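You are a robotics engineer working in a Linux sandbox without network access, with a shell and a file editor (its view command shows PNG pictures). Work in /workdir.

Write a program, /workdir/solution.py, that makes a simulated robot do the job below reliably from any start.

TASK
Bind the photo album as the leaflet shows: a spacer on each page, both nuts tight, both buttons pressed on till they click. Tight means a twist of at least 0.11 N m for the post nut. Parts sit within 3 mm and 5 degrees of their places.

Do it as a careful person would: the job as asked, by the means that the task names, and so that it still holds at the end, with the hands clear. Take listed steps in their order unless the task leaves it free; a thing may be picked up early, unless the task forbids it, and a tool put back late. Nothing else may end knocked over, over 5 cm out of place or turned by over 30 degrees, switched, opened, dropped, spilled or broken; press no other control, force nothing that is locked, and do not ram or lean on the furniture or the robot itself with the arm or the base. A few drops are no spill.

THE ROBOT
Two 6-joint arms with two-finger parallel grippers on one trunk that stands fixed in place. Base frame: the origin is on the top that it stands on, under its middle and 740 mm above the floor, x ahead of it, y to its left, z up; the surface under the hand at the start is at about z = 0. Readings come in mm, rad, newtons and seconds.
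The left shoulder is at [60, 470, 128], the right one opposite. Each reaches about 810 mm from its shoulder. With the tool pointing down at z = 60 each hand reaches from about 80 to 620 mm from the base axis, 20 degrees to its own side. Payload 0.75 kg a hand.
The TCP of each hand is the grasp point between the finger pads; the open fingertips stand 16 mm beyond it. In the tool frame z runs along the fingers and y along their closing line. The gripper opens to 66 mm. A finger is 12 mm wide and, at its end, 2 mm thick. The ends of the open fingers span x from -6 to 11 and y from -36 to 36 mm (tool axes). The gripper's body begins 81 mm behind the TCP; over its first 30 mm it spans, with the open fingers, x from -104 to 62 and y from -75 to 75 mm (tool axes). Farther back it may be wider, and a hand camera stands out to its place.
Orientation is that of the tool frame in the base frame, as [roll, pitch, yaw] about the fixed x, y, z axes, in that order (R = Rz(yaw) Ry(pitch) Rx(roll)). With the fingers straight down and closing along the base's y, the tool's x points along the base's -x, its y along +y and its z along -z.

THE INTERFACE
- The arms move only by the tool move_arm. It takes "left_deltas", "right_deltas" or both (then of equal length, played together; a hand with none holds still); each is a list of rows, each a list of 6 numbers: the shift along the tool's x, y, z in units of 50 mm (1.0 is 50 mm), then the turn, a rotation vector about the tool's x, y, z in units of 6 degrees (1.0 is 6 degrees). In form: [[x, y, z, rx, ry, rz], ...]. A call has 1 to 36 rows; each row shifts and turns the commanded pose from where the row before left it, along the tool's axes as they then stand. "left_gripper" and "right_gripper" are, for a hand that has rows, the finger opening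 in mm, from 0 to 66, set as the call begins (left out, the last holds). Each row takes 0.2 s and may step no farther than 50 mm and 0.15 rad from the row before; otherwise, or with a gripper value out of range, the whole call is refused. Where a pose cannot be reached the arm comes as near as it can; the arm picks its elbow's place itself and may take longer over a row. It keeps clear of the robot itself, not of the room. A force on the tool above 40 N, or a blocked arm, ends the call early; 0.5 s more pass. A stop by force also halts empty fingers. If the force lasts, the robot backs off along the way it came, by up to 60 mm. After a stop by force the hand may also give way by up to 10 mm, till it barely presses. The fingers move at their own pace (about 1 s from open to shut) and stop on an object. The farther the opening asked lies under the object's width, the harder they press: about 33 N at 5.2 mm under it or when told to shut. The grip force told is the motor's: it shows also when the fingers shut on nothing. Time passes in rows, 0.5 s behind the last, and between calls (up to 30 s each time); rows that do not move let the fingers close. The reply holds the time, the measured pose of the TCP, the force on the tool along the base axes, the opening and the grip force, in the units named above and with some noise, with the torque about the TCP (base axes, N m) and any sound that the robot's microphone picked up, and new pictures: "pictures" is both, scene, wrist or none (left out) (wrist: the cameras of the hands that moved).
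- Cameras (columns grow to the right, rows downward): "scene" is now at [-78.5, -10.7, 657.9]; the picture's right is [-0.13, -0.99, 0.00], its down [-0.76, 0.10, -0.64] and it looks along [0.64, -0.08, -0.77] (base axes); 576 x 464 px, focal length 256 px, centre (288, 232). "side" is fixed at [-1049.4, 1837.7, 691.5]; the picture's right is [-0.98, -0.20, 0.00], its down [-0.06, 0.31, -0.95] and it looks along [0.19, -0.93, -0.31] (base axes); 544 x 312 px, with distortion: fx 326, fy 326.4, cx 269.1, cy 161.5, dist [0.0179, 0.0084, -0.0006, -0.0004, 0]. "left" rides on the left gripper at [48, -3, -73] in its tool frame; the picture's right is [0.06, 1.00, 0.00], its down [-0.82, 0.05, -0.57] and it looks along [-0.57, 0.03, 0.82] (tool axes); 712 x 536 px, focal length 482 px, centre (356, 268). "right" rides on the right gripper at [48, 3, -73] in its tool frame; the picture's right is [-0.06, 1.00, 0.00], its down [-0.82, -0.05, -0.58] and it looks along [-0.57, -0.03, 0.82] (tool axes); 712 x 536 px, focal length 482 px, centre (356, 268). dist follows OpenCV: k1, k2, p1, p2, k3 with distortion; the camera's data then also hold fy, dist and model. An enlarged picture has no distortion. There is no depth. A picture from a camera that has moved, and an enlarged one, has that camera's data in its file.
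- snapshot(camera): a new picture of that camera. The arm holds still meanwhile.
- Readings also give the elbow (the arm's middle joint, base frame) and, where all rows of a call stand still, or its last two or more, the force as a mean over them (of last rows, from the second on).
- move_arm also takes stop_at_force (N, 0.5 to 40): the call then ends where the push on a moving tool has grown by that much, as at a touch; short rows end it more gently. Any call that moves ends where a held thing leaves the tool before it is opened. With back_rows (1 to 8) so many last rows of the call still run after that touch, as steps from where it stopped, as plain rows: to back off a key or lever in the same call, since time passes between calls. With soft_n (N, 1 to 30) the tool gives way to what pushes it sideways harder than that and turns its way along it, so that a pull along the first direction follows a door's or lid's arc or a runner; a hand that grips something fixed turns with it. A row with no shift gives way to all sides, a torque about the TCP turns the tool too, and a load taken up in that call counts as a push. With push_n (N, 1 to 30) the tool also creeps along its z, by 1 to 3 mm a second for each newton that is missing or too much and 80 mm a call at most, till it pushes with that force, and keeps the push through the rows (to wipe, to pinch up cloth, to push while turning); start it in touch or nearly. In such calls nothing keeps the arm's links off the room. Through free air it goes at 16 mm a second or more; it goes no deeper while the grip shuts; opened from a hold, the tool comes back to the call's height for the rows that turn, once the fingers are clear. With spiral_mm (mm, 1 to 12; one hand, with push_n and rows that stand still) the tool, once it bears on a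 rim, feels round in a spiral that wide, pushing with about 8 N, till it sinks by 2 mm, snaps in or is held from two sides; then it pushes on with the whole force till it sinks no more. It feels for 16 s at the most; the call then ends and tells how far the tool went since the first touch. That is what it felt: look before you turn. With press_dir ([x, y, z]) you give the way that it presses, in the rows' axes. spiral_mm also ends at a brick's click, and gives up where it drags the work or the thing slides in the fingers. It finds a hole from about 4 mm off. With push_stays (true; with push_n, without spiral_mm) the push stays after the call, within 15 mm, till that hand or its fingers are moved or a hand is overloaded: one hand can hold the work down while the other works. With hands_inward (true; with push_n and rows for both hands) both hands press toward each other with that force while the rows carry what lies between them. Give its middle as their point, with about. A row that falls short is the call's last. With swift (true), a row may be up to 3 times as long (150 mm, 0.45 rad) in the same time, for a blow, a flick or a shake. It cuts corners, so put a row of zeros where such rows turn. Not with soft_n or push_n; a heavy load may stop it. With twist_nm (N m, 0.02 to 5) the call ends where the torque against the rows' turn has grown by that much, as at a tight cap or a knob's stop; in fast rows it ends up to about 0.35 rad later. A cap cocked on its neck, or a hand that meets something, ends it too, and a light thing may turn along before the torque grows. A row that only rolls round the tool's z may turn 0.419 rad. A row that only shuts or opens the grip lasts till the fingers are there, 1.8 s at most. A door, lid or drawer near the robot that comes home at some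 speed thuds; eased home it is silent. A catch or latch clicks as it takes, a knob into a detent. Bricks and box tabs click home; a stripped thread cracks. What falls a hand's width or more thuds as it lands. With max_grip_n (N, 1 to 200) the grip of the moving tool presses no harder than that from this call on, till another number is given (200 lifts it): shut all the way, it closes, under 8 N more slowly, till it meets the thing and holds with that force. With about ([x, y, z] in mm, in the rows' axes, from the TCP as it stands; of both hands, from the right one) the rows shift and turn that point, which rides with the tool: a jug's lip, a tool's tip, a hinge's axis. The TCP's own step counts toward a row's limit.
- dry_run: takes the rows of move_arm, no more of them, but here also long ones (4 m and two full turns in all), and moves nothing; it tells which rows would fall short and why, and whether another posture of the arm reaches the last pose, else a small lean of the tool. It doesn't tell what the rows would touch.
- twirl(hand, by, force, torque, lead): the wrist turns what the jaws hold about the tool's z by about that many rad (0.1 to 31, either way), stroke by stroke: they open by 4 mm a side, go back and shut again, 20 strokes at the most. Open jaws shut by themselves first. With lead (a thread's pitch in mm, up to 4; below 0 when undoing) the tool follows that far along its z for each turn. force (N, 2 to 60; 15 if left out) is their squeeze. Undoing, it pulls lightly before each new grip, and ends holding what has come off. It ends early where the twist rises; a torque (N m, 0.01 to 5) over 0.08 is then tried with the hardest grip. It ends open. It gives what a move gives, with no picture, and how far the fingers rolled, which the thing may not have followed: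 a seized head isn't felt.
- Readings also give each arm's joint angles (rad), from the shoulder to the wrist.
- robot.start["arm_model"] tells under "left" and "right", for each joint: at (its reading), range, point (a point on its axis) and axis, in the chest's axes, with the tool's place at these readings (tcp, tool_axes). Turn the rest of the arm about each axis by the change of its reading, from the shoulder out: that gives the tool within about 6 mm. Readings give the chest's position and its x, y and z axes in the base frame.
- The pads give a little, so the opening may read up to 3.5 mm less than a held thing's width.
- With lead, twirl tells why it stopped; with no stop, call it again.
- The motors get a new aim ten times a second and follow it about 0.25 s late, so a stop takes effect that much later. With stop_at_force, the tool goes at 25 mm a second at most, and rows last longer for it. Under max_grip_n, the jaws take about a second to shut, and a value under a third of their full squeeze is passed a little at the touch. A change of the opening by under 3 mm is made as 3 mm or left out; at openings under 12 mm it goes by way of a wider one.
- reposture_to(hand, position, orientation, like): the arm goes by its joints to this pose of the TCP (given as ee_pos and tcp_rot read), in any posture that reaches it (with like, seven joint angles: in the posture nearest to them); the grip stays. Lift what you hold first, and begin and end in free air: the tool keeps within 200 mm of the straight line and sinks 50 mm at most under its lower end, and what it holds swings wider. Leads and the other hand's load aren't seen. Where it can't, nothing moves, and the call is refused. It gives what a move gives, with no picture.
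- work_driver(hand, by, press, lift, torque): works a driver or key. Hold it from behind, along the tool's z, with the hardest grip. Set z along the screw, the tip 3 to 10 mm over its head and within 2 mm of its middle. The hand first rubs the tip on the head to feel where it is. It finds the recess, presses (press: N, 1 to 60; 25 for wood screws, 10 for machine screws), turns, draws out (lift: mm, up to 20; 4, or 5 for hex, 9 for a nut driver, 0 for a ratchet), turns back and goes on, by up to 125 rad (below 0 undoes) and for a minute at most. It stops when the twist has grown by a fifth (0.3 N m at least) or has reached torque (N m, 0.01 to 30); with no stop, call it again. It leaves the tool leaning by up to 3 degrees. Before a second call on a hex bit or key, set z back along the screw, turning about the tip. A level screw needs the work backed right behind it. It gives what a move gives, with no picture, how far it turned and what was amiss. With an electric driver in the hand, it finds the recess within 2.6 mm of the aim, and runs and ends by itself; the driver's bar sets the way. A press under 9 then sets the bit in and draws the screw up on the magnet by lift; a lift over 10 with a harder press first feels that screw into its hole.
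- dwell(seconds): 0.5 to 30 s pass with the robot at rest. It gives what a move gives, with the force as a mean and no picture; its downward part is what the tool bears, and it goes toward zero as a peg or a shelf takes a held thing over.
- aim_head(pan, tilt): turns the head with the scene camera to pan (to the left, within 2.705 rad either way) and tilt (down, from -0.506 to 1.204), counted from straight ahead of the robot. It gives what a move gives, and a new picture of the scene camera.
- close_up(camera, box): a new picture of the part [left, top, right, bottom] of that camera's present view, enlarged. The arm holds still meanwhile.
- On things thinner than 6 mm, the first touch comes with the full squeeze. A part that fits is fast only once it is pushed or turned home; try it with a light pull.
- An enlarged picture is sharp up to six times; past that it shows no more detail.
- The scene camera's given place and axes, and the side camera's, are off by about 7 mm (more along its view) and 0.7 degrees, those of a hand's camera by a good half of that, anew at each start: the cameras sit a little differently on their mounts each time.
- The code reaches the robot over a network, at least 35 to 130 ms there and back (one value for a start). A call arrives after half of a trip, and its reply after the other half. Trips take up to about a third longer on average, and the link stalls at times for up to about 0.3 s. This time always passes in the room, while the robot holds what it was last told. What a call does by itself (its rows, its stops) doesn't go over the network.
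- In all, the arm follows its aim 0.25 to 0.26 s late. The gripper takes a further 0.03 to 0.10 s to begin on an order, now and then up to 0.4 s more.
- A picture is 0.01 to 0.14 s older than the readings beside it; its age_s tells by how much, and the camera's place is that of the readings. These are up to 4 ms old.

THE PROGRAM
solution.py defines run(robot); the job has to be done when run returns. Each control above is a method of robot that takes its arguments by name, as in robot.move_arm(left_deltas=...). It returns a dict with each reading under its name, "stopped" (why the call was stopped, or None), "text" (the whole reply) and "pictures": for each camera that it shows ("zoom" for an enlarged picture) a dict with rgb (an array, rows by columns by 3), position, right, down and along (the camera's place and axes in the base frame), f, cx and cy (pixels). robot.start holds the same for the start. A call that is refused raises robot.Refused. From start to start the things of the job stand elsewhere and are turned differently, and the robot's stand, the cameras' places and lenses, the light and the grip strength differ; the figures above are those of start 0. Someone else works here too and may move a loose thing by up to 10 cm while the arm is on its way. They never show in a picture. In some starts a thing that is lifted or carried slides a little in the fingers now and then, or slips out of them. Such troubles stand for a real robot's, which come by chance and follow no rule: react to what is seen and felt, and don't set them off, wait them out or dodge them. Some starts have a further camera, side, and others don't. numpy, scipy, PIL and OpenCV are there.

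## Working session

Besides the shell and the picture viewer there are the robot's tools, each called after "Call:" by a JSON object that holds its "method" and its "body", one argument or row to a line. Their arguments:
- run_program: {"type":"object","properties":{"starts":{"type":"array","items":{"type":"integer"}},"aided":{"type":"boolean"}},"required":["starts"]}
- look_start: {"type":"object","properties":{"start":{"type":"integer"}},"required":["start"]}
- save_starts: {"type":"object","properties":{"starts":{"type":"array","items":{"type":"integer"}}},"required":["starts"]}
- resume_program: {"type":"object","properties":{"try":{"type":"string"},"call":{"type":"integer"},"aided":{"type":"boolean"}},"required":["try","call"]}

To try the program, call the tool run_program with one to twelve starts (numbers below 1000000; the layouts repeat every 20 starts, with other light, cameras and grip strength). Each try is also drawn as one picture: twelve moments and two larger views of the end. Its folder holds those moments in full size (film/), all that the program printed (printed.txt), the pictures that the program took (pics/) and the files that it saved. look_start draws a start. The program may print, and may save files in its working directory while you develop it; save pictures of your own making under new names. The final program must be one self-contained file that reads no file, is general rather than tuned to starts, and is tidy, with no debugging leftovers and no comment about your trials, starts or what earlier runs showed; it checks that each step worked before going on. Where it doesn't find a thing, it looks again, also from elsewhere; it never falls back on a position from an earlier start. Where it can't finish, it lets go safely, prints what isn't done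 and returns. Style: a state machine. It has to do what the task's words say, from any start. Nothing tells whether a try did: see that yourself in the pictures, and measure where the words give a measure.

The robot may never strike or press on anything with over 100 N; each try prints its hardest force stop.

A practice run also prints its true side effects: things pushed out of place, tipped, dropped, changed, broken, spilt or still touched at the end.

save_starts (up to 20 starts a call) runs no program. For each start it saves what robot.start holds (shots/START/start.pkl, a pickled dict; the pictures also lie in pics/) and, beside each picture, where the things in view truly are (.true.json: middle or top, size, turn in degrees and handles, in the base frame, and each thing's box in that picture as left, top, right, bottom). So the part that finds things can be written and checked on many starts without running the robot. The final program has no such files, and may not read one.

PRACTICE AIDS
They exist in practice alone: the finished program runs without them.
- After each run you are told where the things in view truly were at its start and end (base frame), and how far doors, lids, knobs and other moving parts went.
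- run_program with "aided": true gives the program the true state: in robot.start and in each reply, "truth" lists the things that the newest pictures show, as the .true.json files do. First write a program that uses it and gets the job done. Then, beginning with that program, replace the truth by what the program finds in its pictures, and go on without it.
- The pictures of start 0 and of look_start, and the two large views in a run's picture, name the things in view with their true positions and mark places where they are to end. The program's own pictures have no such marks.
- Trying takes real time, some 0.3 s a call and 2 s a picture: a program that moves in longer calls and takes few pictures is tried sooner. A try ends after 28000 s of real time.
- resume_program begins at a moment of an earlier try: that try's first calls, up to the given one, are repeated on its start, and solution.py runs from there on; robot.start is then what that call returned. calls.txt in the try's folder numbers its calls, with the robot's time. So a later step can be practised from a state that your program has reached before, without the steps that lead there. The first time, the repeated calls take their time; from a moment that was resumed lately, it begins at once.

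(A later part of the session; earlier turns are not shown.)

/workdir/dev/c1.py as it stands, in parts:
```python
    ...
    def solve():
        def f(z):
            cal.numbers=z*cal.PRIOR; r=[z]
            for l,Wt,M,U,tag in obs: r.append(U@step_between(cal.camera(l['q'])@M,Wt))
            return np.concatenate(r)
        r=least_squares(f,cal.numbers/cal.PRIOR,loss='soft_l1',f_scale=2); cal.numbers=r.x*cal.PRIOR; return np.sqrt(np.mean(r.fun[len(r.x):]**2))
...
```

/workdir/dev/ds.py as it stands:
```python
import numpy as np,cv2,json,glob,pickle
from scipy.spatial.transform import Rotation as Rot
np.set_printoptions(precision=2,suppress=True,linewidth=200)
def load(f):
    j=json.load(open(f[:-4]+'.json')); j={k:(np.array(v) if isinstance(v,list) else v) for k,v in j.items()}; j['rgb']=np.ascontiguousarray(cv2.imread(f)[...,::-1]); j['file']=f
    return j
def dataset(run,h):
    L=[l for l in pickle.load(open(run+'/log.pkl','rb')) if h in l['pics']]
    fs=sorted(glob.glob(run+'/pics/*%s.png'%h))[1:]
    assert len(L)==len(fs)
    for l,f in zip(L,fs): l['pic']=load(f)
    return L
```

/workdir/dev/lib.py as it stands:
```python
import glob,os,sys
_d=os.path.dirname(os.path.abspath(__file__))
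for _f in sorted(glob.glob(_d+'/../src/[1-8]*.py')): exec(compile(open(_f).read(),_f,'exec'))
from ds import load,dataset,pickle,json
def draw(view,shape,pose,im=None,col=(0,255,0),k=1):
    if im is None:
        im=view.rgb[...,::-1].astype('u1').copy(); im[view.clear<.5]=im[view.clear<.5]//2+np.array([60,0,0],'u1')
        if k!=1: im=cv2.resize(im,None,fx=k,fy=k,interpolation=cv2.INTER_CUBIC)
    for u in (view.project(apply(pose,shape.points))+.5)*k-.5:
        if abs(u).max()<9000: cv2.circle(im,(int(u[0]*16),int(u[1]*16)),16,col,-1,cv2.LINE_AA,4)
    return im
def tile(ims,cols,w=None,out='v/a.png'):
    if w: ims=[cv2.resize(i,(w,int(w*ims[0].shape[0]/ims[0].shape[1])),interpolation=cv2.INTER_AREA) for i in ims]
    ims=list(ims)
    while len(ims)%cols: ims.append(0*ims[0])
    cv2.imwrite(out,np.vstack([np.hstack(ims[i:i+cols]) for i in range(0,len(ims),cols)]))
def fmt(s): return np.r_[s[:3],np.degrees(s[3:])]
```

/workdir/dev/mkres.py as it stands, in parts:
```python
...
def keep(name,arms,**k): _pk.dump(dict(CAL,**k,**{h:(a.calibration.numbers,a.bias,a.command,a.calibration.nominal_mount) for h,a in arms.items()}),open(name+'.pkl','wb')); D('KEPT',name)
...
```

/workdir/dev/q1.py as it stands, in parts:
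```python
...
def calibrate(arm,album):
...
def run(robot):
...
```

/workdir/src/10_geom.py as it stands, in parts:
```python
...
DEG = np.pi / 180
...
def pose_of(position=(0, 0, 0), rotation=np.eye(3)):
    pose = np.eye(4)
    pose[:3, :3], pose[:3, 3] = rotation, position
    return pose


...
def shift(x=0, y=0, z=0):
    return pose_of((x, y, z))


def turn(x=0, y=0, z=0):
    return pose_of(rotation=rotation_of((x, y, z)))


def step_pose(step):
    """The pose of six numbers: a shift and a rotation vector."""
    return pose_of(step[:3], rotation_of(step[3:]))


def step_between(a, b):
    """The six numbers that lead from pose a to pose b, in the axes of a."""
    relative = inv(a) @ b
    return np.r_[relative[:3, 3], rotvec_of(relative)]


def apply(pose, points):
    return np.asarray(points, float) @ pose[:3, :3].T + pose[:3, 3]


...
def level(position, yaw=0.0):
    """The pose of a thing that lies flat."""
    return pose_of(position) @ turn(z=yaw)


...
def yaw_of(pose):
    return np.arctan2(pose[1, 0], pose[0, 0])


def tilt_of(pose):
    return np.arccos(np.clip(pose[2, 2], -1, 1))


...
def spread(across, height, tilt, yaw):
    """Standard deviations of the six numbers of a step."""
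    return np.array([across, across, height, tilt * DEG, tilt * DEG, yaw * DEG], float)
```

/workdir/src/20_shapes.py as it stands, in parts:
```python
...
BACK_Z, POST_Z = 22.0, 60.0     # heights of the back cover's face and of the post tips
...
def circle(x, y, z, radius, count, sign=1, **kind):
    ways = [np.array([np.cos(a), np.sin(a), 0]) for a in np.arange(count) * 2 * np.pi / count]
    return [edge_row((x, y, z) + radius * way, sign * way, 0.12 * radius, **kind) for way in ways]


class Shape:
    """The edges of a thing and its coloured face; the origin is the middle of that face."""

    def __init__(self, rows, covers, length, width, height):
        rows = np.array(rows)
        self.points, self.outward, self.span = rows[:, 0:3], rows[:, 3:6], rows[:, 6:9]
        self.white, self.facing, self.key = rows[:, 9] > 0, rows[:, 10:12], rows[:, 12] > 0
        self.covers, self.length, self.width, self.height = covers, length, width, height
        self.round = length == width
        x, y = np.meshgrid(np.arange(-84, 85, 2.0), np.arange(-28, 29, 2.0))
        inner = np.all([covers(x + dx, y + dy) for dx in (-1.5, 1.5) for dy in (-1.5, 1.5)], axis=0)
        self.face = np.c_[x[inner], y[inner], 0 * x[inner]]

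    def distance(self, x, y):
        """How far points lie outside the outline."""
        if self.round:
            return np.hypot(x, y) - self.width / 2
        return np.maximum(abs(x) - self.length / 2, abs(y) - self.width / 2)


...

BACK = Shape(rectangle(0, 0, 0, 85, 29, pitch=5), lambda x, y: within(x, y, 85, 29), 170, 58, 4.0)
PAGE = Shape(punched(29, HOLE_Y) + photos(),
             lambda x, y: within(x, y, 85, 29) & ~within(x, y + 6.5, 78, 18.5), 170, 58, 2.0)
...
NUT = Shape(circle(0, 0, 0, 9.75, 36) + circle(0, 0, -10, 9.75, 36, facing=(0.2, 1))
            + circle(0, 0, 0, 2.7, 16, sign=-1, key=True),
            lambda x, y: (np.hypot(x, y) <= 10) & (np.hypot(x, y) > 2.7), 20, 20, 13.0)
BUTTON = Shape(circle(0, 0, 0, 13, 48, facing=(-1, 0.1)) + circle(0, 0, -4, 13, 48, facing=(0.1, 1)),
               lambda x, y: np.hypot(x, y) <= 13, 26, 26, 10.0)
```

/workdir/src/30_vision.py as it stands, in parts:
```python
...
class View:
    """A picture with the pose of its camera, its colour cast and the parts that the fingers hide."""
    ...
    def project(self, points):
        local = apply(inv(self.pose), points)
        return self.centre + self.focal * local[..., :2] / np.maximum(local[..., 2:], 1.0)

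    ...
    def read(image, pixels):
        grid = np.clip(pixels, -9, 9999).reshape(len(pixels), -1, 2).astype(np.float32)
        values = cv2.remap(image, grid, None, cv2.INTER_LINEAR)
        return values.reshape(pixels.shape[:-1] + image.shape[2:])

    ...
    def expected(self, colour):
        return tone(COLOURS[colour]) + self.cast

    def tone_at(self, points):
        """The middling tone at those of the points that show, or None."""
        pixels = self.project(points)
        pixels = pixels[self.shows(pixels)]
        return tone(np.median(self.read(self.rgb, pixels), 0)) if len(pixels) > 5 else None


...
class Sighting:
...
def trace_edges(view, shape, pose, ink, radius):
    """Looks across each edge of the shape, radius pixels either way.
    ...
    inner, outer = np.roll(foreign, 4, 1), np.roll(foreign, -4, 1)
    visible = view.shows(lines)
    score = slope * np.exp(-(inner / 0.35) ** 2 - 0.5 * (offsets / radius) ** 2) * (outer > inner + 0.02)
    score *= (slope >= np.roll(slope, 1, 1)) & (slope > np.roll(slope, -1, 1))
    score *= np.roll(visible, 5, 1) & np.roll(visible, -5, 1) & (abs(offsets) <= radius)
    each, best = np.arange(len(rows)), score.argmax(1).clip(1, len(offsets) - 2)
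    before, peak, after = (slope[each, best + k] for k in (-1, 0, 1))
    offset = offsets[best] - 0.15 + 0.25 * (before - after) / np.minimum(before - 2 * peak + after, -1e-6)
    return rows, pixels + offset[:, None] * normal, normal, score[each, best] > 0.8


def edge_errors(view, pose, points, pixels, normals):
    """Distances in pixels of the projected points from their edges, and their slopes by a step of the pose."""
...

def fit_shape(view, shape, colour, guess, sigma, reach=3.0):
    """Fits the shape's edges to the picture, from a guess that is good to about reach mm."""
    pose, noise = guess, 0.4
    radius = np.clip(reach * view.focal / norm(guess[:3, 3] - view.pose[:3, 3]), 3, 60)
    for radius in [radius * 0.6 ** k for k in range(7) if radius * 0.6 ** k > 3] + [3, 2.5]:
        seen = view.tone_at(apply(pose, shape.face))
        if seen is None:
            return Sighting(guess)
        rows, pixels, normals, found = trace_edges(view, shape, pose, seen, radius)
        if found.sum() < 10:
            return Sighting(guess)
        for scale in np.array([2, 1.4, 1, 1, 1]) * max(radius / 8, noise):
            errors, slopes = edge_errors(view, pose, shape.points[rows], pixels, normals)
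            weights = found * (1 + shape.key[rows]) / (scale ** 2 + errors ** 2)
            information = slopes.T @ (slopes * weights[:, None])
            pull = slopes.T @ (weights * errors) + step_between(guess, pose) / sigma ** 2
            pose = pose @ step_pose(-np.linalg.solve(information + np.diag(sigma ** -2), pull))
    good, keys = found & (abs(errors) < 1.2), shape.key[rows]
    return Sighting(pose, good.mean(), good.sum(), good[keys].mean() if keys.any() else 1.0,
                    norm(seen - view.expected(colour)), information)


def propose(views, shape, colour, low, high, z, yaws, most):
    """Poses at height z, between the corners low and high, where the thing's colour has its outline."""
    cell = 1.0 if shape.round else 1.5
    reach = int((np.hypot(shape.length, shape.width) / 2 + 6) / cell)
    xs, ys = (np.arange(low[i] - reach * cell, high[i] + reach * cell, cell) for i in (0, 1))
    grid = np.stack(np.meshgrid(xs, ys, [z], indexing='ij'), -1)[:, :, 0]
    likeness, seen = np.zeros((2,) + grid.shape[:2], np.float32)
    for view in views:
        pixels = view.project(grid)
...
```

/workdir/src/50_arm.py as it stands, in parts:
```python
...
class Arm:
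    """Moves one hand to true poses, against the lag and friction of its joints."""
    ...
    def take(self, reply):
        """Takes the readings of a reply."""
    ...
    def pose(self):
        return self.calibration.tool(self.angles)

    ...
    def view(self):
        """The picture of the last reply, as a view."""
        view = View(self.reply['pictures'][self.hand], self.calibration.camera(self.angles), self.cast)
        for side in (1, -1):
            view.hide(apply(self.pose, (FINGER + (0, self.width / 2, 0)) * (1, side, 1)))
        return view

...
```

```bash
cd /workdir; for s in 8 11 17 3 13 15; do echo == $s; grep -E 'album|calib|skip|reply' runs/021_start$s/dbg.txt | cut -c1-200; grep tray runs/021_start$s/dbg.txt | sed -n '1p;5p;10p;14p'; done; grep -A7 -E 'nut \[78|button \[107' runs/021_start3/dbg.txt
cat > dev/k2.py <<'E'
from lib import *
np.set_printoptions(precision=2,suppress=True,linewidth=200)
def unpack(d):
    v=View(dict(rgb=d['rgb'],f=d['f'],cx=d['c'][0]+.5,cy=d['c'][1]+.5),d['pose']); v.clear=d['clear'].astype('f4'); return v
def data(s,run='021'): return pickle.load(open('runs/%s_start%d/data.pkl'%(run,s),'rb'))
def crop(v,c,mm=28,size=200):
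    u=v.project(np.array([c]))[0]; r=mm*v.focal/norm(c-v.pose[:3,3]); k=size/2/r
    M=np.array([[k,0,size/2-k*u[0]],[0,k,size/2-k*u[1]]]); return cv2.warpAffine(v.rgb[...,::-1].astype('u1'),M,(size,size),flags=cv2.INTER_CUBIC),M
if __name__=='__main__':
    ims=[]
    for s,n in((8,'post'),(8,'snap'),(11,'snap'),(17,'post'),(3,'snap'),(13,'snap'),(11,'post')):
        D=data(s); ds=[d for d in D['data'] if d['kind']=='part' and d['truth']['name'].startswith(n)]
        ds=sorted(ds,key=lambda d:-d['truth']['tilt'])[:7]
        for d in ds: ims.append(crop(unpack(d),apply(D['E'],d['truth']['centre']),24,190)[0])
    tile(ims,7)
E
python3 dev/k2.py
```

```text
== 8
[5] album [383.54  18.96  22.  ] -89.64 0.34 0.99 89
[14] calib [1.32 2.98 2.38 2.42 1.31 1.74 1.1  3.   1.52] [ 1.56  0.32 -0.53 -5.21 -2.64  2.43] [-3.33 -6.19 -0.44]
[56] calib [3.7  2.01 2.57 2.05 3.11 2.59 1.82 3.59 2.79] [-0.25 -0.54 -0.34  0.63 -0.07 -3.49] [ 6.49 -1.74  0.21]
[6] left tray 0.98 88 0.06 [-0.03  0.05  0.01]
[10] left tray 1.0 90 0.07 [-0.03  0.05  0.03]
[48] right tray 0.99 89 0.04 [0.   0.03 0.02]
[52] right tray 0.96 86 0.04 [0.   0.03 0.02]
== 11
[5] album [368.04 -22.15  22.  ] -89.07 0.76 0.98 88
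[14] calib [4.32 4.15 1.49 1.73 1.49 1.52 2.2  1.53 1.4 ] [-1.57  0.1   0.11  2.    1.32  0.6 ] [-9.13  4.19 -0.28]
[56] calib [3.75 2.4  2.25 2.2  2.79 2.57 1.38 1.77 1.19] [ 2.44 -0.1   0.37 -4.23  1.34 -0.16] [6.89 5.57 0.27]
[6] left tray 0.96 86 0.05 [-0.   -0.01  0.05]
[10] left tray 0.99 89 0.05 [ 0.   -0.01  0.05]
[48] right tray 0.97 87 0.06 [ 0.03 -0.04  0.04]
[52] right tray 0.96 80 0.06 [ 0.03 -0.05  0.02]
== 17
[5] album [358.62 -21.36  22.  ] -89.94 0.67 0.98 88
[14] calib [1.1  1.93 1.32 2.01 1.95 0.6  1.89 1.34 2.25] [-0.45  0.07 -0.44  1.11  1.21 -2.07] [-15.23   9.52   0.99]
[56] calib [1.22 1.86 1.4  1.24 1.82 1.87 0.4  2.66 2.03] [ 0.96  0.48 -0.71 -3.76  0.73  4.98] [-18.42  12.92  -0.  ]
[6] left tray 0.96 86 0.02 [-0.01  0.01  0.01]
[10] left tray 1.0 90 0.06 [-0.01  0.01  0.06]
[48] right tray 0.97 87 0.08 [-0.03  0.03  0.07]
[52] right tray 0.97 87 0.08 [-0.03  0.03  0.07]
== 3
[5] album [376.85 -37.91  22.  ] -90.13 0.77 0.98 88
[14] calib [1.64 1.46 2.36 2.52 3.06 2.52 1.65 1.34 2.87] [ 0.18  0.14  0.02 -0.09 -0.81 -1.82] [ 0.22 -7.12  1.84]
[56] calib [66.23 56.96 60.64  3.1   4.19  7.72  7.89  3.39  4.11] [-0.32 -0.56 -0.09  3.14  0.26  2.02] [  7.49 -14.06   3.88]
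[6] left tray 0.97 87 0.03 [-0.01 -0.01 -0.03]
[10] left tray 1.0 90 0.03 [-0.01 -0.01 -0.02]
[48] right tray 0.93 84 0.03 [-0.01  0.02  0.02]
[52] right tray 0.95 76 0.01 [-0.    0.01 -0.  ]
== 13
[5] album [377.01 -29.43  22.  ] -90.13 0.7 0.99 89
[14] calib [69.44 64.02  2.88  3.05  4.48  4.61  1.54  2.53] [-0.49 -0.09 -0.1   2.85 -0.19  3.  ] [4.31 4.7  1.1 ]
[56] calib [3.56 4.33 1.85 2.93 2.99 2.73 2.15 1.98 2.97] [-0.45  0.11  0.23  1.64  0.48 -0.04] [ 5.54 -2.33  1.98]
[6] left tray 0.93 84 0.03 [ 0.01 -0.    0.03]
[10] left tray 0.99 89 0.02 [ 0.01 -0.    0.02]
[48] right tray 0.98 88 0.04 [ 0.   -0.04  0.01]
[52] right tray 0.95 80 0.05 [ 0.   -0.04 -0.02]
== 15
[5] album [415.48 199.85  22.  ] -89.25 0.2 0.5 45
    a.take(robot.last); calibrate(a,album); s=a.side
  File "solution.py", line 624, in calibrate
    D('calib',norm(e,axis=1),np.degrees(arm.calibration.numbers[:6]),arm.calibration.numbers[16:19])
[6] left tray 0.38 34 0.1 [-0.08  0.   -0.05]
[10] left tray 0.63 57 0.19 [-0.08  0.18 -0.02]
[35] post nut [78.0, 307.0, 7.0] 0 171.28
[37]   at 120 0 [-1.61  0.1   2.08  0.11  0.68 -0.08]
[38]   at 70 0 [-1.87  1.22  0.57 -0.23  0.41  0.06]
[39]   at 70 1.57 [ 0.25  0.91 -1.3   0.73  0.04 -0.01]
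[40]   at 70 -1.57 [ 0.97 -0.89  1.06  0.61  0.14  0.  ]
[42]   at 70 2.7 [ 0.74  0.57 -0.58  0.29  0.5   0.16]
[43]   at 38 2.7 [-0.98  0.08  1.16 -0.04 -0.46 -0.17]
[44]   at 38 0 [-1.08  0.83 -1.76  0.15 -0.41 -0.33]
--
[77] snap button [107.0, -334.0, 6.0] 0 137.6
[79]   at 120 0 [-1.2  -1.92  0.    0.23  0.44  0.1 ]
[80]   at 70 0 [-1.91  0.11  1.43  0.25  0.16  0.02]
[81]   at 70 1.57 [-1.35  0.8  -2.38  0.52 -0.08  0.22]
[82]   at 70 -1.57 [-0.32 -0.74  1.75  0.72  0.11 -0.5 ]
[84]   at 70 2.7 [ 1.9  -0.46 -2.34  0.47  1.11  0.01]
[85]   at 38 2.7 [-0.03  0.62  0.32 -0.11 -0.18 -0.13]
[86]   at 38 0 [   0.42   -0.49    0.42   -0.28    0.09 -154.82]
```

```bash
cd /workdir && python3 - <<'E'
import pickle,numpy as np
np.set_printoptions(precision=2,suppress=True,linewidth=200)
C=pickle.load(open('runs/021_start3/calls.pkl','rb'))
for i,(n,k,r) in enumerate(C,1):
    if i in(84,85,86,87):
        d=np.array(k.get('right_deltas',[[0]*6]))
        print(i,n,len(d),(d.sum(0)*[50,50,50,6,6,6]),r['clock'],r['right_ee_pos'],r['right_joint angles'])
print(C[85][2]['text'][:200])
E
grep -h "  at" runs/021_start*/dbg.txt | awk '{gsub(/[\[\]]/," "); if ($NF>3||$NF<-3) print}'; grep -h skip runs/021*/dbg.txt; ls runs/021_start13/pics | grep left.png | head -4
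```

```text
84 move_arm 4 [ 0.04 -0.04 -0.13  0.1   0.05 -7.28] 264.7 [110.4, -327.5, 75.0] [1.297, -0.613, 0.0, 2.644, -0.058, 1.082, -2.656]
85 move_arm 3 [-6.41 -0.51 38.16 -0.56 -2.31 -0.25] 265.9 [108.8, -329.4, 40.2] [1.295, -0.503, 0.0, 2.716, -0.054, 0.925, -2.663]
86 move_arm 26 [ -0.71  -3.02  -5.     2.47  -1.04 155.15] 266.8 [108.7, -329.5, 40.1] [1.295, -0.503, 0.0, 2.716, -0.054, 0.925, -2.663]
87 move_arm 25 [   2.14   -0.84 -116.3     1.85   -0.47  155.9 ] 268.1 [107.9, -326.8, 40.8] [1.302, -0.497, 0.0, 2.712, -0.052, 0.92, -2.66]
clock: 266.8
left_ee_pos: [247.6, 340.5, 190.7]
left_tcp_rot: [-3.119, -0.031, -3.105]
left_wrist_force: [0.5, -0.4, 0.4]
left_wrist_torque: [-0.01, 0.01, 0.02]
left_gripper_width: 66.0
left_gripper_f
 86    at 38 0     0.42   -0.49    0.42   -0.28    0.09 -154.82 
000_left.png
007_left.png
008_left.png
010_left.png
```

View /workdir/v/a.png

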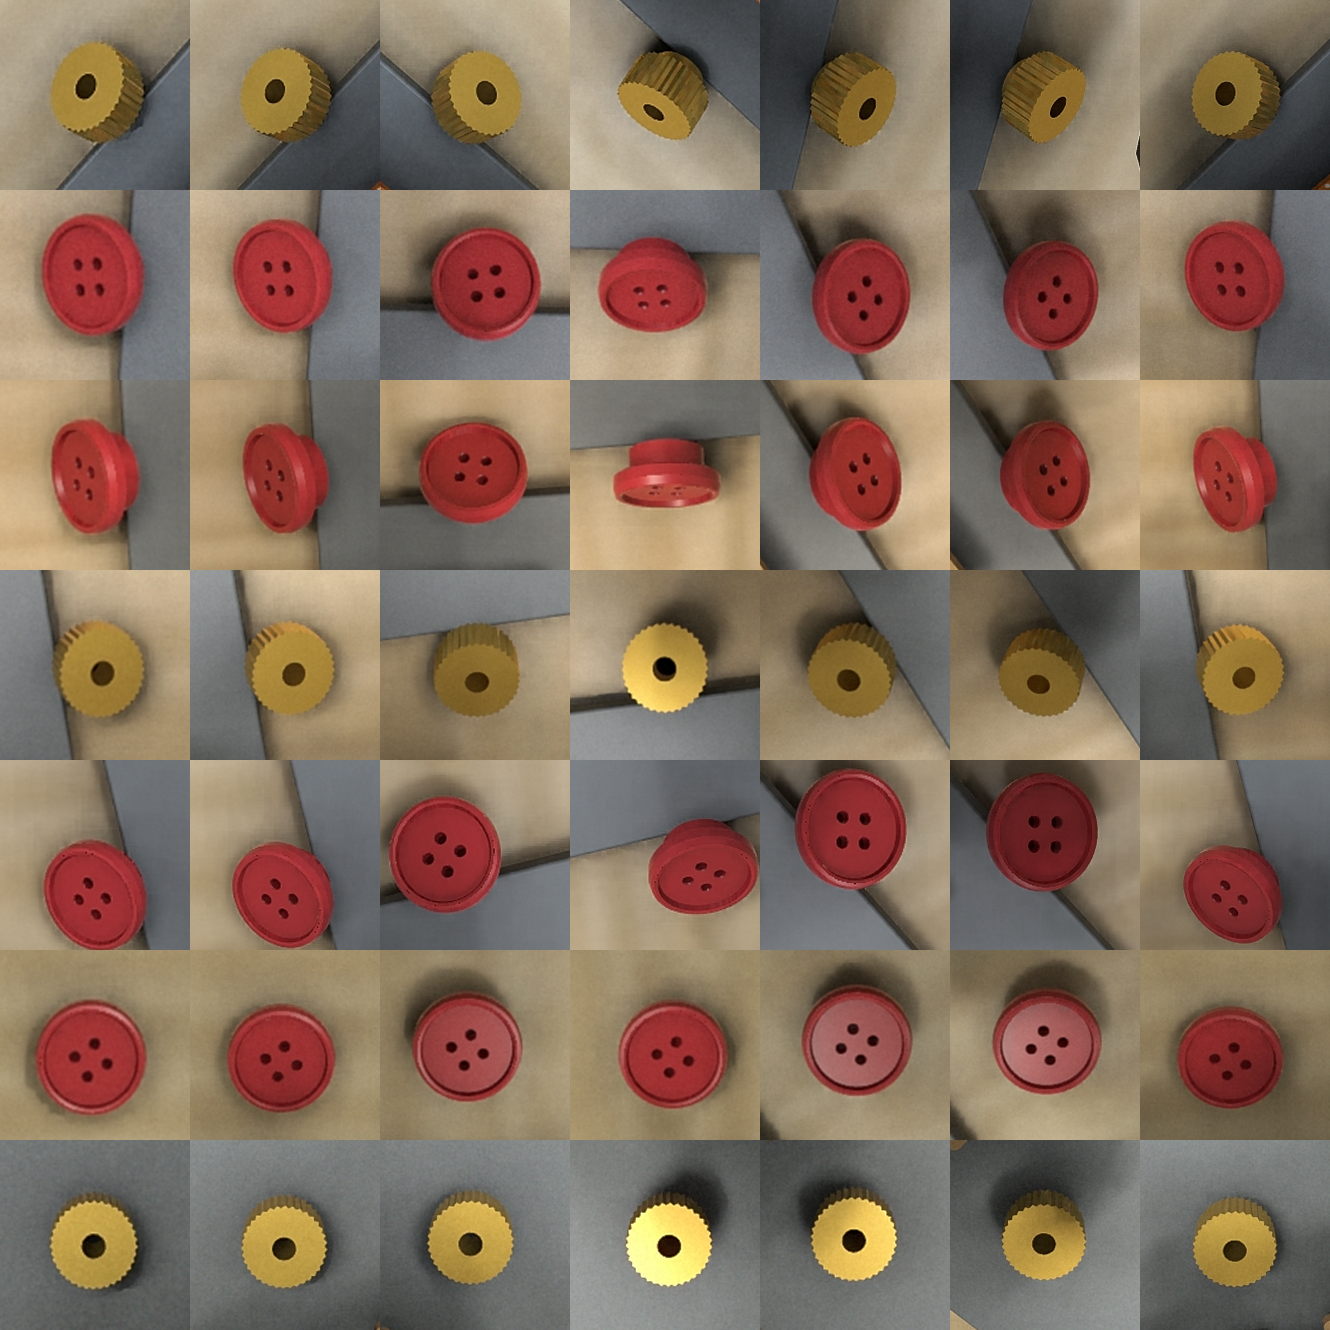

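```bash
cd /workdir && python3 - <<'E'
import pickle,numpy as np,glob
C=pickle.load(open('runs/021_start3/calls.pkl','rb'))
for i in(85,86,87,88): print(i,[l for l in C[i][2]['text'].split('\n') if not l.startswith(('left_','right_','chest','head','clock'))],[k for k in C[i][2] if k not in C[20][2]])
E
grep tray runs/021_start13/dbg.txt | head -9; grep tray runs/021_start3/dbg.txt | tail -9
cat > dev/k3.py <<'E'
from lib import *
np.set_printoptions(precision=2,suppress=True,linewidth=200)
def cal_views(run,hand):
    st=int(run.split('start')[1]); d='runs/'+run
    calls=pickle.load(open(d+'/calls.pkl','rb'))
    class R: pass
    R.start=pickle.load(open('shots/%d/start.pkl'%st,'rb')); a=Arm(R,hand)
    fs=sorted(glob.glob(d+'/pics/*%s.png'%hand))[1:]; out=[]
    for i,(n,k,r) in enumerate(calls,1):
        if hand+'_deltas' in k and k.get('pictures'):
            r=dict(r); r['pictures']={hand:load(fs.pop(0))}; out.append(r)
    return a,out
if __name__=='__main__':
  ims=[]
  for run,hand,al in(('021_start13','left',level((377.01,-29.43,22),-90.13*DEG)),('021_start3','right',level((376.85,-37.91,22),-90.13*DEG))):
    a,rs=cal_views(run,hand); rec=[]
    for r in rs[:9]:
        a.take(r); v=a.view()
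        p=propose([v],BACK,'white',al[:2,3]-60,al[:2,3]+60,BACK_Z,yaw_of(al)+np.arange(-9,10,3)*DEG,1); f=fit_shape(v,BACK,'white',p[0][1],spread(10,10,6,6),10)
        print(f.support,f.count,fmt(step_between(al,f.pose)),a.angles,r['pictures'][hand].get('age_s'))
        if len(ims)%3 or r is rs[0]: ims.append(draw(v,BACK,f.pose))
  tile(ims,3,600)
E
python3 dev/k3.py
```

```text
85 ["right hand out of reach, approached as far as the arm can: row 1 (row 1: the arm would meet the robot's body; short by 0.0 mm and 0.07 rad)", "right joints allow a turn about the tool's z of: [0.0, -0.349]"] ['right hand out of reach, approached as far as the arm can', "right joints allow a turn about the tool's z of"]
86 ["right hand out of reach, approached as far as the arm can: row 1 (row 1: the arm would meet the robot's body; short by 3.0 mm and 0.052 rad)", "right joints allow a turn about the tool's z of: [0.0, -0.349]"] ['right hand out of reach, approached as far as the arm can', "right joints allow a turn about the tool's z of"]
87 ["right joints allow a turn about the tool's z of: [5.585, -0.349]"] ["right joints allow a turn about the tool's z of"]
88 ["right joints allow a turn about the tool's z of: [2.269, -3.665]"] ["right joints allow a turn about the tool's z of"]
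[6] left tray 0.93 84 0.03 [ 0.01 -0.    0.03]
[7] left tray 0.94 61 0.01 [ 0.01 -0.   -0.01]
[8] left tray 0.72 65 0.01 [ 0.01 -0.    0.  ]
[9] left tray 0.97 87 0.03 [ 0.01 -0.   -0.03]
[10] left tray 0.99 89 0.02 [ 0.01 -0.    0.02]
[11] left tray 0.96 86 0.03 [ 0.01 -0.01 -0.03]
[12] left tray 0.99 68 0.06 [ 0.01 -0.01 -0.06]
[13] left tray 0.96 82 0.02 [ 0.   -0.    0.02]
[14] left tray 0.98 88 0.01 [ 0.01 -0.    0.  ]
[48] right tray 0.93 84 0.03 [-0.01  0.02  0.02]
[49] right tray 0.94 59 0.02 [-0.01  0.01  0.01]
[50] right tray 0.92 83 0.02 [-0.01  0.02  0.01]
[51] right tray 0.97 87 0.02 [-0.    0.01  0.02]
[52] right tray 0.95 76 0.01 [-0.    0.01 -0.  ]
[53] right tray 0.99 89 0.04 [-0.01  0.02  0.03]
[54] right tray 0.99 69 0.02 [-0.    0.01  0.01]
[55] right tray 0.99 89 0.03 [-0.01  0.02  0.03]
[56] right tray 0.98 88 0.04 [-0.01  0.02  0.03]
0.9333333333333333 84 [-5.88 -1.3  -4.79  2.15  0.11 -3.55] [ 0.92  0.6   0.97  0.    1.58 -0.65] 0.055
0.9538461538461539 62 [-1.7   0.24 -6.36  2.26  2.5  -3.55] [ 0.93  0.52  1.06 -0.03  1.54 -0.02] 0.042
0.9555555555555556 86 [-1.35 -4.59 -8.42  2.91  2.49 -3.91] [ 0.82  0.39  1.4   0.2   1.14 -0.89] 0.025
0.9666666666666667 87 [ 0.67 -2.44 -4.66  1.72  2.12 -3.09] [ 1.02  0.76  0.67 -0.19  1.95 -0.67] 0.043
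0.9333333333333333 84 [ 0.55 -4.19 -7.06  2.02  1.66 -3.34] [ 0.83  0.8   0.73  0.2   1.84 -0.77] 0.027
0.8333333333333334 75 [-5.3  -2.06 -4.24  2.09  0.94 -3.86] [ 1.03  0.39  1.37 -0.33  1.2  -0.56] 0.027
0.9855072463768116 68 [-0.61  5.18 -2.59  2.21  2.22 -3.27] [ 1.05  0.57  0.93 -0.05  1.65  0.98] 0.042
0.9555555555555556 86 [-3.08 -2.71 -6.42  2.33  2.33 -3.29] [ 0.92  0.65  0.85 -0.05  1.65 -1.32] 0.038
0.9777777777777777 88 [-0.55 -2.27 -5.83  2.29  2.41 -3.63] [ 0.94  0.71  0.91 -0.05  1.54 -0.69] 0.042
0.9333333333333333 84 [-0.8   2.48 -4.57  2.08  0.44  2.85] [ 0.82  0.39  1.31  0.    1.46 -0.75] 0.033
0.9523809523809523 60 [-4.22  3.17 -5.63  2.57 -1.86  2.73] [ 0.84  0.34  1.35 -0.03  1.42 -0.08] 0.024
0.9444444444444444 85 [-5.75 -0.16 -7.56  2.48 -1.89  3.  ] [ 0.73  0.24  1.62  0.23  1.08 -0.98] 0.029
0.9666666666666667 87 [-8.37  3.63 -2.82  2.21 -1.53  2.58] [ 0.97  0.51  1.11 -0.22  1.75 -0.68] 0.035
0.9555555555555556 86 [-8.93  1.14 -1.87  2.53 -1.88  3.26] [ 0.96  0.29  1.56 -0.33  1.14 -0.57] 0.05
0.8795180722891566 73 [-1.35  0.74 -7.49  3.22  0.52  2.1 ] [ 0.75  0.54  1.19  0.19  1.62 -0.88] 0.03
0.9855072463768116 68 [-4.59  4.63 -2.46  2.81 -2.01  2.68] [ 0.97  0.35  1.31 -0.04  1.47  0.93] 0.039
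0.975609756097561 80 [-6.85  1.9  -5.58  2.25 -1.76  2.62] [ 0.83  0.43  1.24 -0.03  1.46 -1.39] 0.038
0.7666666666666667 69 [-1.66  2.09 -3.7   2.98  0.23  2.58] [ 0.87  0.51  1.26 -0.05  1.37 -0.75] 0.052
```

```bash
cd /workdir && cat > dev/k4.py <<'E'
from k3 import *
ims=[]
for run,hand,al,idx in(('021_start13','left',level((377.01,-29.43,22),-90.13*DEG),(0,5)),('021_start3','right',level((376.85,-37.91,22),-90.13*DEG),(0,8))):
    a,rs=cal_views(run,hand)
    for i in idx:
        a.take(rs[i]); v=a.view()
        p=propose([v],BACK,'white',al[:2,3]-60,al[:2,3]+60,BACK_Z,yaw_of(al)+np.arange(-9,10,3)*DEG,1); f=fit_shape(v,BACK,'white',p[0][1],spread(10,10,6,6),10)
        im=draw(v,BACK,f.pose); im=draw(v,BACK,p[0][1],im,(255,0,255)); u=v.project(f.pose[:3,3][None])[0].astype(int); im=np.pad(im,((300,300),(300,300),(0,0)))
        ims.append(im[u[1]+300-230:u[1]+300+170,u[0]+300-200:u[0]+300+200])
tile(ims,4,430)
E
python3 dev/k4.py
```

```text
(no output)
```

View /workdir/v/a.png

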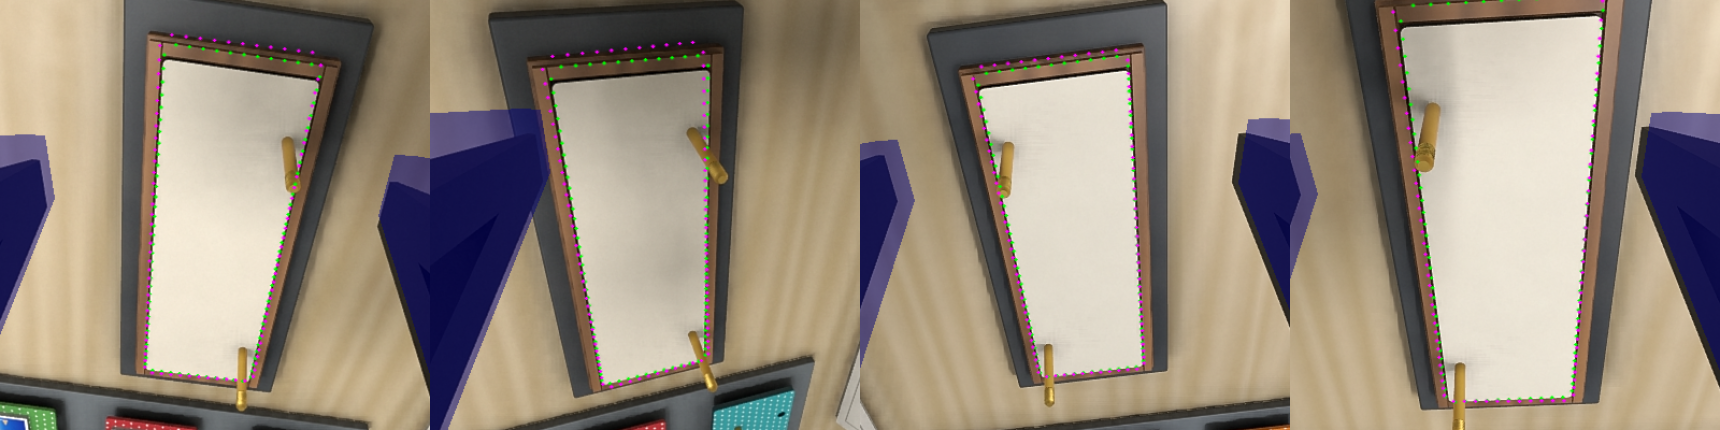

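```bash
cd /workdir && cp src/30_vision.py dev/old_vision.py && python3 - <<'E'
s=open('src/30_vision.py').read()
a=s.index('def fit_shape'); b=s.index('def propose')
s=s[:a]+'''def fit_shape(views, shape, colour, guess, sigma, reach=3.0):
    """Fits the shape's edges to the views, from a guess that is good to about reach mm."""
    pose = guess
    widest = np.clip(reach * views[0].focal / norm(guess[:3, 3] - views[0].pose[:3, 3]), 3, 60)
    for radius in [widest] + [widest * 0.6 ** k for k in range(7) if widest * 0.6 ** k > 3] + [3, 2.5]:
        inks = [(view, view.tone_at(apply(pose, shape.face))) for view in views]
        inks = [(view, ink) for view, ink in inks if ink is not None]
        traces = [(view, *trace_edges(view, shape, pose, ink, radius)) for view, ink in inks]
        if sum(trace[4].sum() for trace in traces) < 10:
            return Sighting(guess)
        keys = np.concatenate([shape.key[trace[1]] for trace in traces])
        found = np.concatenate([trace[4] for trace in traces])
        for scale in np.maximum(radius / np.array([2, 3, 5, 8, 8]), 0.4):
            parts = [edge_errors(view, pose, shape.points[rows], pixels, normals) for view, rows, pixels, normals, _ in traces]
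            errors, slopes = (np.concatenate(part) for part in zip(*parts))
            weights = found * (1 + keys) / (scale ** 2 + errors ** 2)
            information = slopes.T @ (slopes * weights[:, None])
            pull = slopes.T @ (weights * errors) + step_between(guess, pose) / sigma ** 2
            pose = pose @ step_pose(-np.linalg.solve(information + np.diag(sigma ** -2), pull))
    good = found & (abs(errors) < (1.2 if len(views) == 1 else 1.8))
    return Sighting(pose, good.mean(), good.sum(), good[keys].mean() if keys.any() else 1.0,
                    min(norm(ink - view.expected(colour)) for view, ink in inks), information)


'''+s[b:]
s=s.replace("    return rows, pixels + offset[:, None] * normal, normal, score[each, best] > 0.8","    found = (score[each, best] > 0.8) & (inner[each, best] < shape.shading)\n    return rows, pixels + offset[:, None] * normal, normal, found")
open('src/30_vision.py','w').write(s)
s=open('src/20_shapes.py').read()
s=s.replace('''    """The edges of a thing and its coloured face; the origin is the middle of that face."""

    def __init__(self, rows, covers, length, width, height):''','''    """The edges of a thing and its coloured face.

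    The origin is the middle of that face, and shading tells how far its tone may differ at an edge.
    """

    def __init__(self, rows, covers, length, width, height, shading=0.6):''')
s=s.replace("        self.round = length == width","        self.round, self.shading = length == width, shading")
s=s.replace("170, 58, 4.0)\nPAGE","170, 58, 4.0, shading=0.3)\nPAGE")
open('src/20_shapes.py','w').write(s)
E
cat > dev/k5.py <<'E'
from k3 import *
import re
for run in('021_start13','021_start3','021_start8','021_start11','021_start17'):
  m=re.search(r'album \[(.*)\] (\S+)',open('runs/%s/dbg.txt'%run).read()); al=level([float(x) for x in m.group(1).split()],float(m.group(2))*DEG)
  for hand in('left','right'):
    a,rs=cal_views(run,hand); rec=[]; sup=[]
    for r in rs[:9]:
        a.take(r); v=a.view()
        p=propose([v],BACK,'white',al[:2,3]-60,al[:2,3]+60,BACK_Z,yaw_of(al)+np.arange(-9,10,3)*DEG,1); f=fit_shape([v],BACK,'white',p[0][1],spread(10,10,6,6),12); sup.append(f.support)
        cov=inv(f.information+1e-6*np.eye(6))+np.diag(spread(.06,.06,.04,.04)**2)
        rec.append((a.angles,inv(v.pose)@f.pose,np.linalg.cholesky(inv(cov)).T))
    print(run,hand,np.array(sup),norm(a.calibrate(rec,al),axis=1).round(0))
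E
OMP_NUM_THREADS=1 python3 dev/k5.py
```

```text
021_start13 left [0.97 0.94 0.94 0.96 0.93 0.96 0.99 0.96 0.98] [3. 1. 2. 2. 1. 1. 1. 1. 3.]
021_start13 right [0.98 0.92 0.94 0.96 0.95 0.99 0.99 0.84 0.99] [4. 4. 2. 3. 3. 3. 2. 2. 3.]
021_start3 left [0.96 0.94 0.96 0.96 0.99 0.96 0.99 0.96 0.97] [2. 1. 2. 3. 3. 2. 2. 1. 3.]
021_start3 right [0.96 0.94 0.94 0.97 0.96 0.99 0.99 0.98 0.97] [3. 2. 1. 1. 2. 1. 2. 2. 3.]
021_start8 left [0.97 0.92 0.96 0.96 0.99 0.89 0.99 0.97 0.97] [1. 3. 2. 2. 1. 2. 1. 3. 1.]
021_start8 right [0.99 0.94 0.95 0.96 0.94 0.99 0.99 0.96 0.99] [4. 2. 3. 2. 3. 3. 2. 4. 3.]
021_start11 left [0.96 0.92 0.94 0.96 0.99 0.96 0.99 0.99 0.98] [4. 4. 2. 2. 1. 1. 2. 1. 1.]
021_start11 right [0.97 0.9  0.94 0.96 0.91 0.99 0.97 0.94 0.98] [4. 2. 2. 2. 3. 3. 1. 2. 1.]
021_start17 left [0.94 0.92 0.96 0.96 0.99 0.96 0.99 0.98 0.98] [1. 2. 1. 2. 2. 1. 2. 1. 2.]
021_start17 right [0.97 0.92 0.91 0.96 0.95 0.99 0.99 0.98 0.99] [1. 2. 1. 1. 2. 2. 1. 3. 2.]
```

```bash
cd /workdir && cat > dev/k6.py <<'E'
from k2 import *
import time
def parts():
    for s in(8,11,17,13,3):
        D=data(s); G={}
        for d in D['data']:
            if d['kind']=='part': G.setdefault(tuple(d['truth']['centre']),[]).append(d)
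        for c,ds in G.items():
            if s==3 and c[1]<0: continue
            t=ds[0]['truth']; sh=NUT if 'nut' in t['name'] else BUTTON
            col='brass' if sh is NUT else ('red' if c[0]>250 else 'yellow')
            yield s,t,sh,col,apply(D['E'],c),[unpack(d) for d in ds]
def settle(views,shape,colour,c):
    tries=[(0,0)]+[(t*np.cos(a),t*np.sin(a)) for t,n in((.45,6),(.9,8)) for a in np.arange(n)*2*np.pi/n]
    fs=[fit_shape(views,shape,colour,pose_of(c)@turn(*t)@shift(z=4),spread(5,5,15,1),5) for t in tries]
    return max(fs,key=lambda f:f.count)
def button(r1,r2,th,rs=9,zs=-10):
    return Shape(circle(0,0,0,r1,48,facing=(-1,0.0))+circle(0,0,-th,r2,48,facing=(0.0,.56))+circle(0,0,zs,rs,32,facing=(.62,1)),lambda x,y:np.hypot(x,y)<=13,26,26,10.)
if __name__=='__main__':
    ims=[];keep=[]
    for s,t,sh,col,c,vs in parts():
        if sh is BUTTON: sh=button(12.7,12.8,4.3)
        t0=time.time(); f=settle([vs[i] for i in(0,2,3)],sh,col,c+(1,-1,1)); t0=time.time()-t0
        g=fit_shape(vs,sh,col,f.pose,spread(5,5,15,1),2); keep.append(g.pose)
        print(s,col,t['tilt'],'| %.2f %d %.2f tilt %.1f'%(f.support,f.count,f.off_colour,tilt_of(f.pose)/DEG),f.pose[:3,3]-c,'| all %.2f tilt %.1f z %.2f'%(g.support,tilt_of(g.pose)/DEG,g.pose[2,3]),g.pose[:3,3]-f.pose[:3,3],'%.1fs'%t0)
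    pickle.dump(keep,open('v/keep.pkl','wb'))
E
OMP_NUM_THREADS=1 python3 dev/k6.py
```

```text
8 brass 0 | 0.95 165 0.09 tilt 0.7 [ 1.15 -0.88  7.19] | all 0.89 tilt 1.0 z 21.07 [ 0.27  0.09 -0.12] 1.4s
8 brass 47 | 0.95 186 0.07 tilt 46.7 [-3.67  0.4   4.96] | all 0.91 tilt 46.1 z 13.72 [ 0.12 -0.16 -0.23] 1.4s
8 red 35 | 0.91 127 0.01 tilt 35.0 [-2.24 -2.44  4.11] | all 0.92 tilt 35.9 z 14.01 [-0.15  0.07 -0.1 ] 1.2s
8 yellow 0 | 0.61 85 0.09 tilt 28.7 [2.13 2.84 1.47] | all 0.48 tilt 30.7 z 7.77 [0.05 0.13 0.3 ] 1.2s
11 brass 0 | 0.96 166 0.03 tilt 1.3 [ 0.77 -0.56  6.63] | all 0.94 tilt 0.7 z 20.64 [0.09 0.06 0.01] 1.3s
11 brass 0 | 1.00 171 0.07 tilt 0.9 [0.92 0.14 5.95] | all 0.97 tilt 0.9 z 12.86 [ 0.03 -0.08 -0.09] 1.3s
11 red 56 | 0.89 119 0.13 tilt 54.0 [ 0.12 -3.45  3.29] | all 0.92 tilt 54.6 z 13.51 [-0.04  0.04  0.21] 1.2s
11 yellow 0 | 0.67 89 0.08 tilt 58.2 [ 0.5  -4.74  2.08] | all 0.54 tilt 58.7 z 7.95 [ 0.25  0.1  -0.13] 1.2s
17 brass 15 | 0.99 175 0.02 tilt 14.2 [-0.01  1.65  7.33] | all 0.94 tilt 13.7 z 15.60 [-0.05  0.21  0.27] 1.3s
17 brass 0 | 1.00 176 0.04 tilt 0.9 [-0.2   0.68  7.05] | all 0.95 tilt 0.7 z 14.01 [ 0.06  0.04 -0.04] 1.3s
17 red 29 | 0.96 133 0.04 tilt 29.6 [-1.95 -2.01  4.75] | all 0.96 tilt 29.1 z 13.54 [ 0.06 -0.03 -0.21] 1.2s
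17 yellow 0 | 0.66 89 0.05 tilt 42.2 [ 0.71 -1.21  0.78] | all 0.48 tilt 45.1 z 6.98 [-0.32 -0.36  0.2 ] 1.2s
13 brass 0 | 0.64 112 0.05 tilt 4.3 [ 1.44 -0.15  7.82] | all 0.61 tilt 1.9 z 21.93 [ 0.16 -0.46  0.11] 1.3s
13 brass 14 | 0.74 125 0.02 tilt 9.7 [ 0.24 -0.05  6.82] | all 0.57 tilt 13.9 z 14.64 [-0.66 -0.01 -0.18] 1.3s
13 red 0 | 0.81 112 0.03 tilt 30.4 [1.36 0.62 6.63] | all 0.72 tilt 30.6 z 12.57 [-0.23 -0.49 -0.07] 1.2s
13 yellow 0 | 0.66 89 0.06 tilt 41.0 [-1.02  2.84  4.28] | all 0.56 tilt 44.5 z 10.66 [-0.23 -0.1   0.37] 1.2s
3 brass 0 | 0.91 159 0.04 tilt 2.4 [-0.11  0.25  7.79] | all 0.90 tilt 0.3 z 21.56 [-0.05  0.08 -0.23] 1.3s
3 brass 0 | 0.95 162 0.07 tilt 0.4 [ 0.08 -0.34  6.51] | all 0.91 tilt 1.0 z 14.06 [-0.06  0.01  0.55] 1.3s
```

```bash
cd /workdir && cat > dev/k7.py <<'E'
from k6 import *
ims=[]
for s,t,sh,col,c,vs in parts():
    if sh is NUT or s not in(8,11,13): continue
    sh=button(12.7,12.8,4.3)
    if t['tilt']==0:
        f=fit_shape(vs,sh,col,level(np.r_[c[:2],10]),spread(3,3,.5,1),3)
    elif s==11: f=settle(vs,sh,col,c)
    else: continue
    print(s,col,f.support,f.count,f.pose[:3,3]-c,f.pose[2,3])
    for i in(0,2,3,6):
        im,M=crop(vs[i],c,19,330)
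        P=apply(f.pose,sh.points); rows,px,n,found=trace_edges(vs[i],sh,f.pose,vs[i].tone_at(apply(f.pose,sh.face)),2.5)
        for u in vs[i].project(P[rows]): cv2.circle(im,tuple((M@np.r_[u,1]).round().astype(int)),1,(0,255,0),-1)
        for u in px[found]: cv2.circle(im,tuple((M@np.r_[u,1]).round().astype(int)),1,(255,0,0),-1)
        ims.append(im)
tile(ims[:16],4)
E
OMP_NUM_THREADS=1 python3 dev/k7.py
```

```text
8 yellow 0.34523809523809523 116 [0.19 0.99 3.11] 9.10852742759039
11 red 0.9285714285714286 286 [ 0.1  -3.39  3.55] 13.546987151007832
11 yellow 0.5892857142857143 198 [ 0.84 -0.25  0.16] 6.1577788444602595
13 red 0.7283582089552239 244 [ 1.67 -1.24  5.65] 11.646409702590354
13 yellow 0.6160714285714286 207 [0.18 1.11 2.37] 8.366564279787593
```

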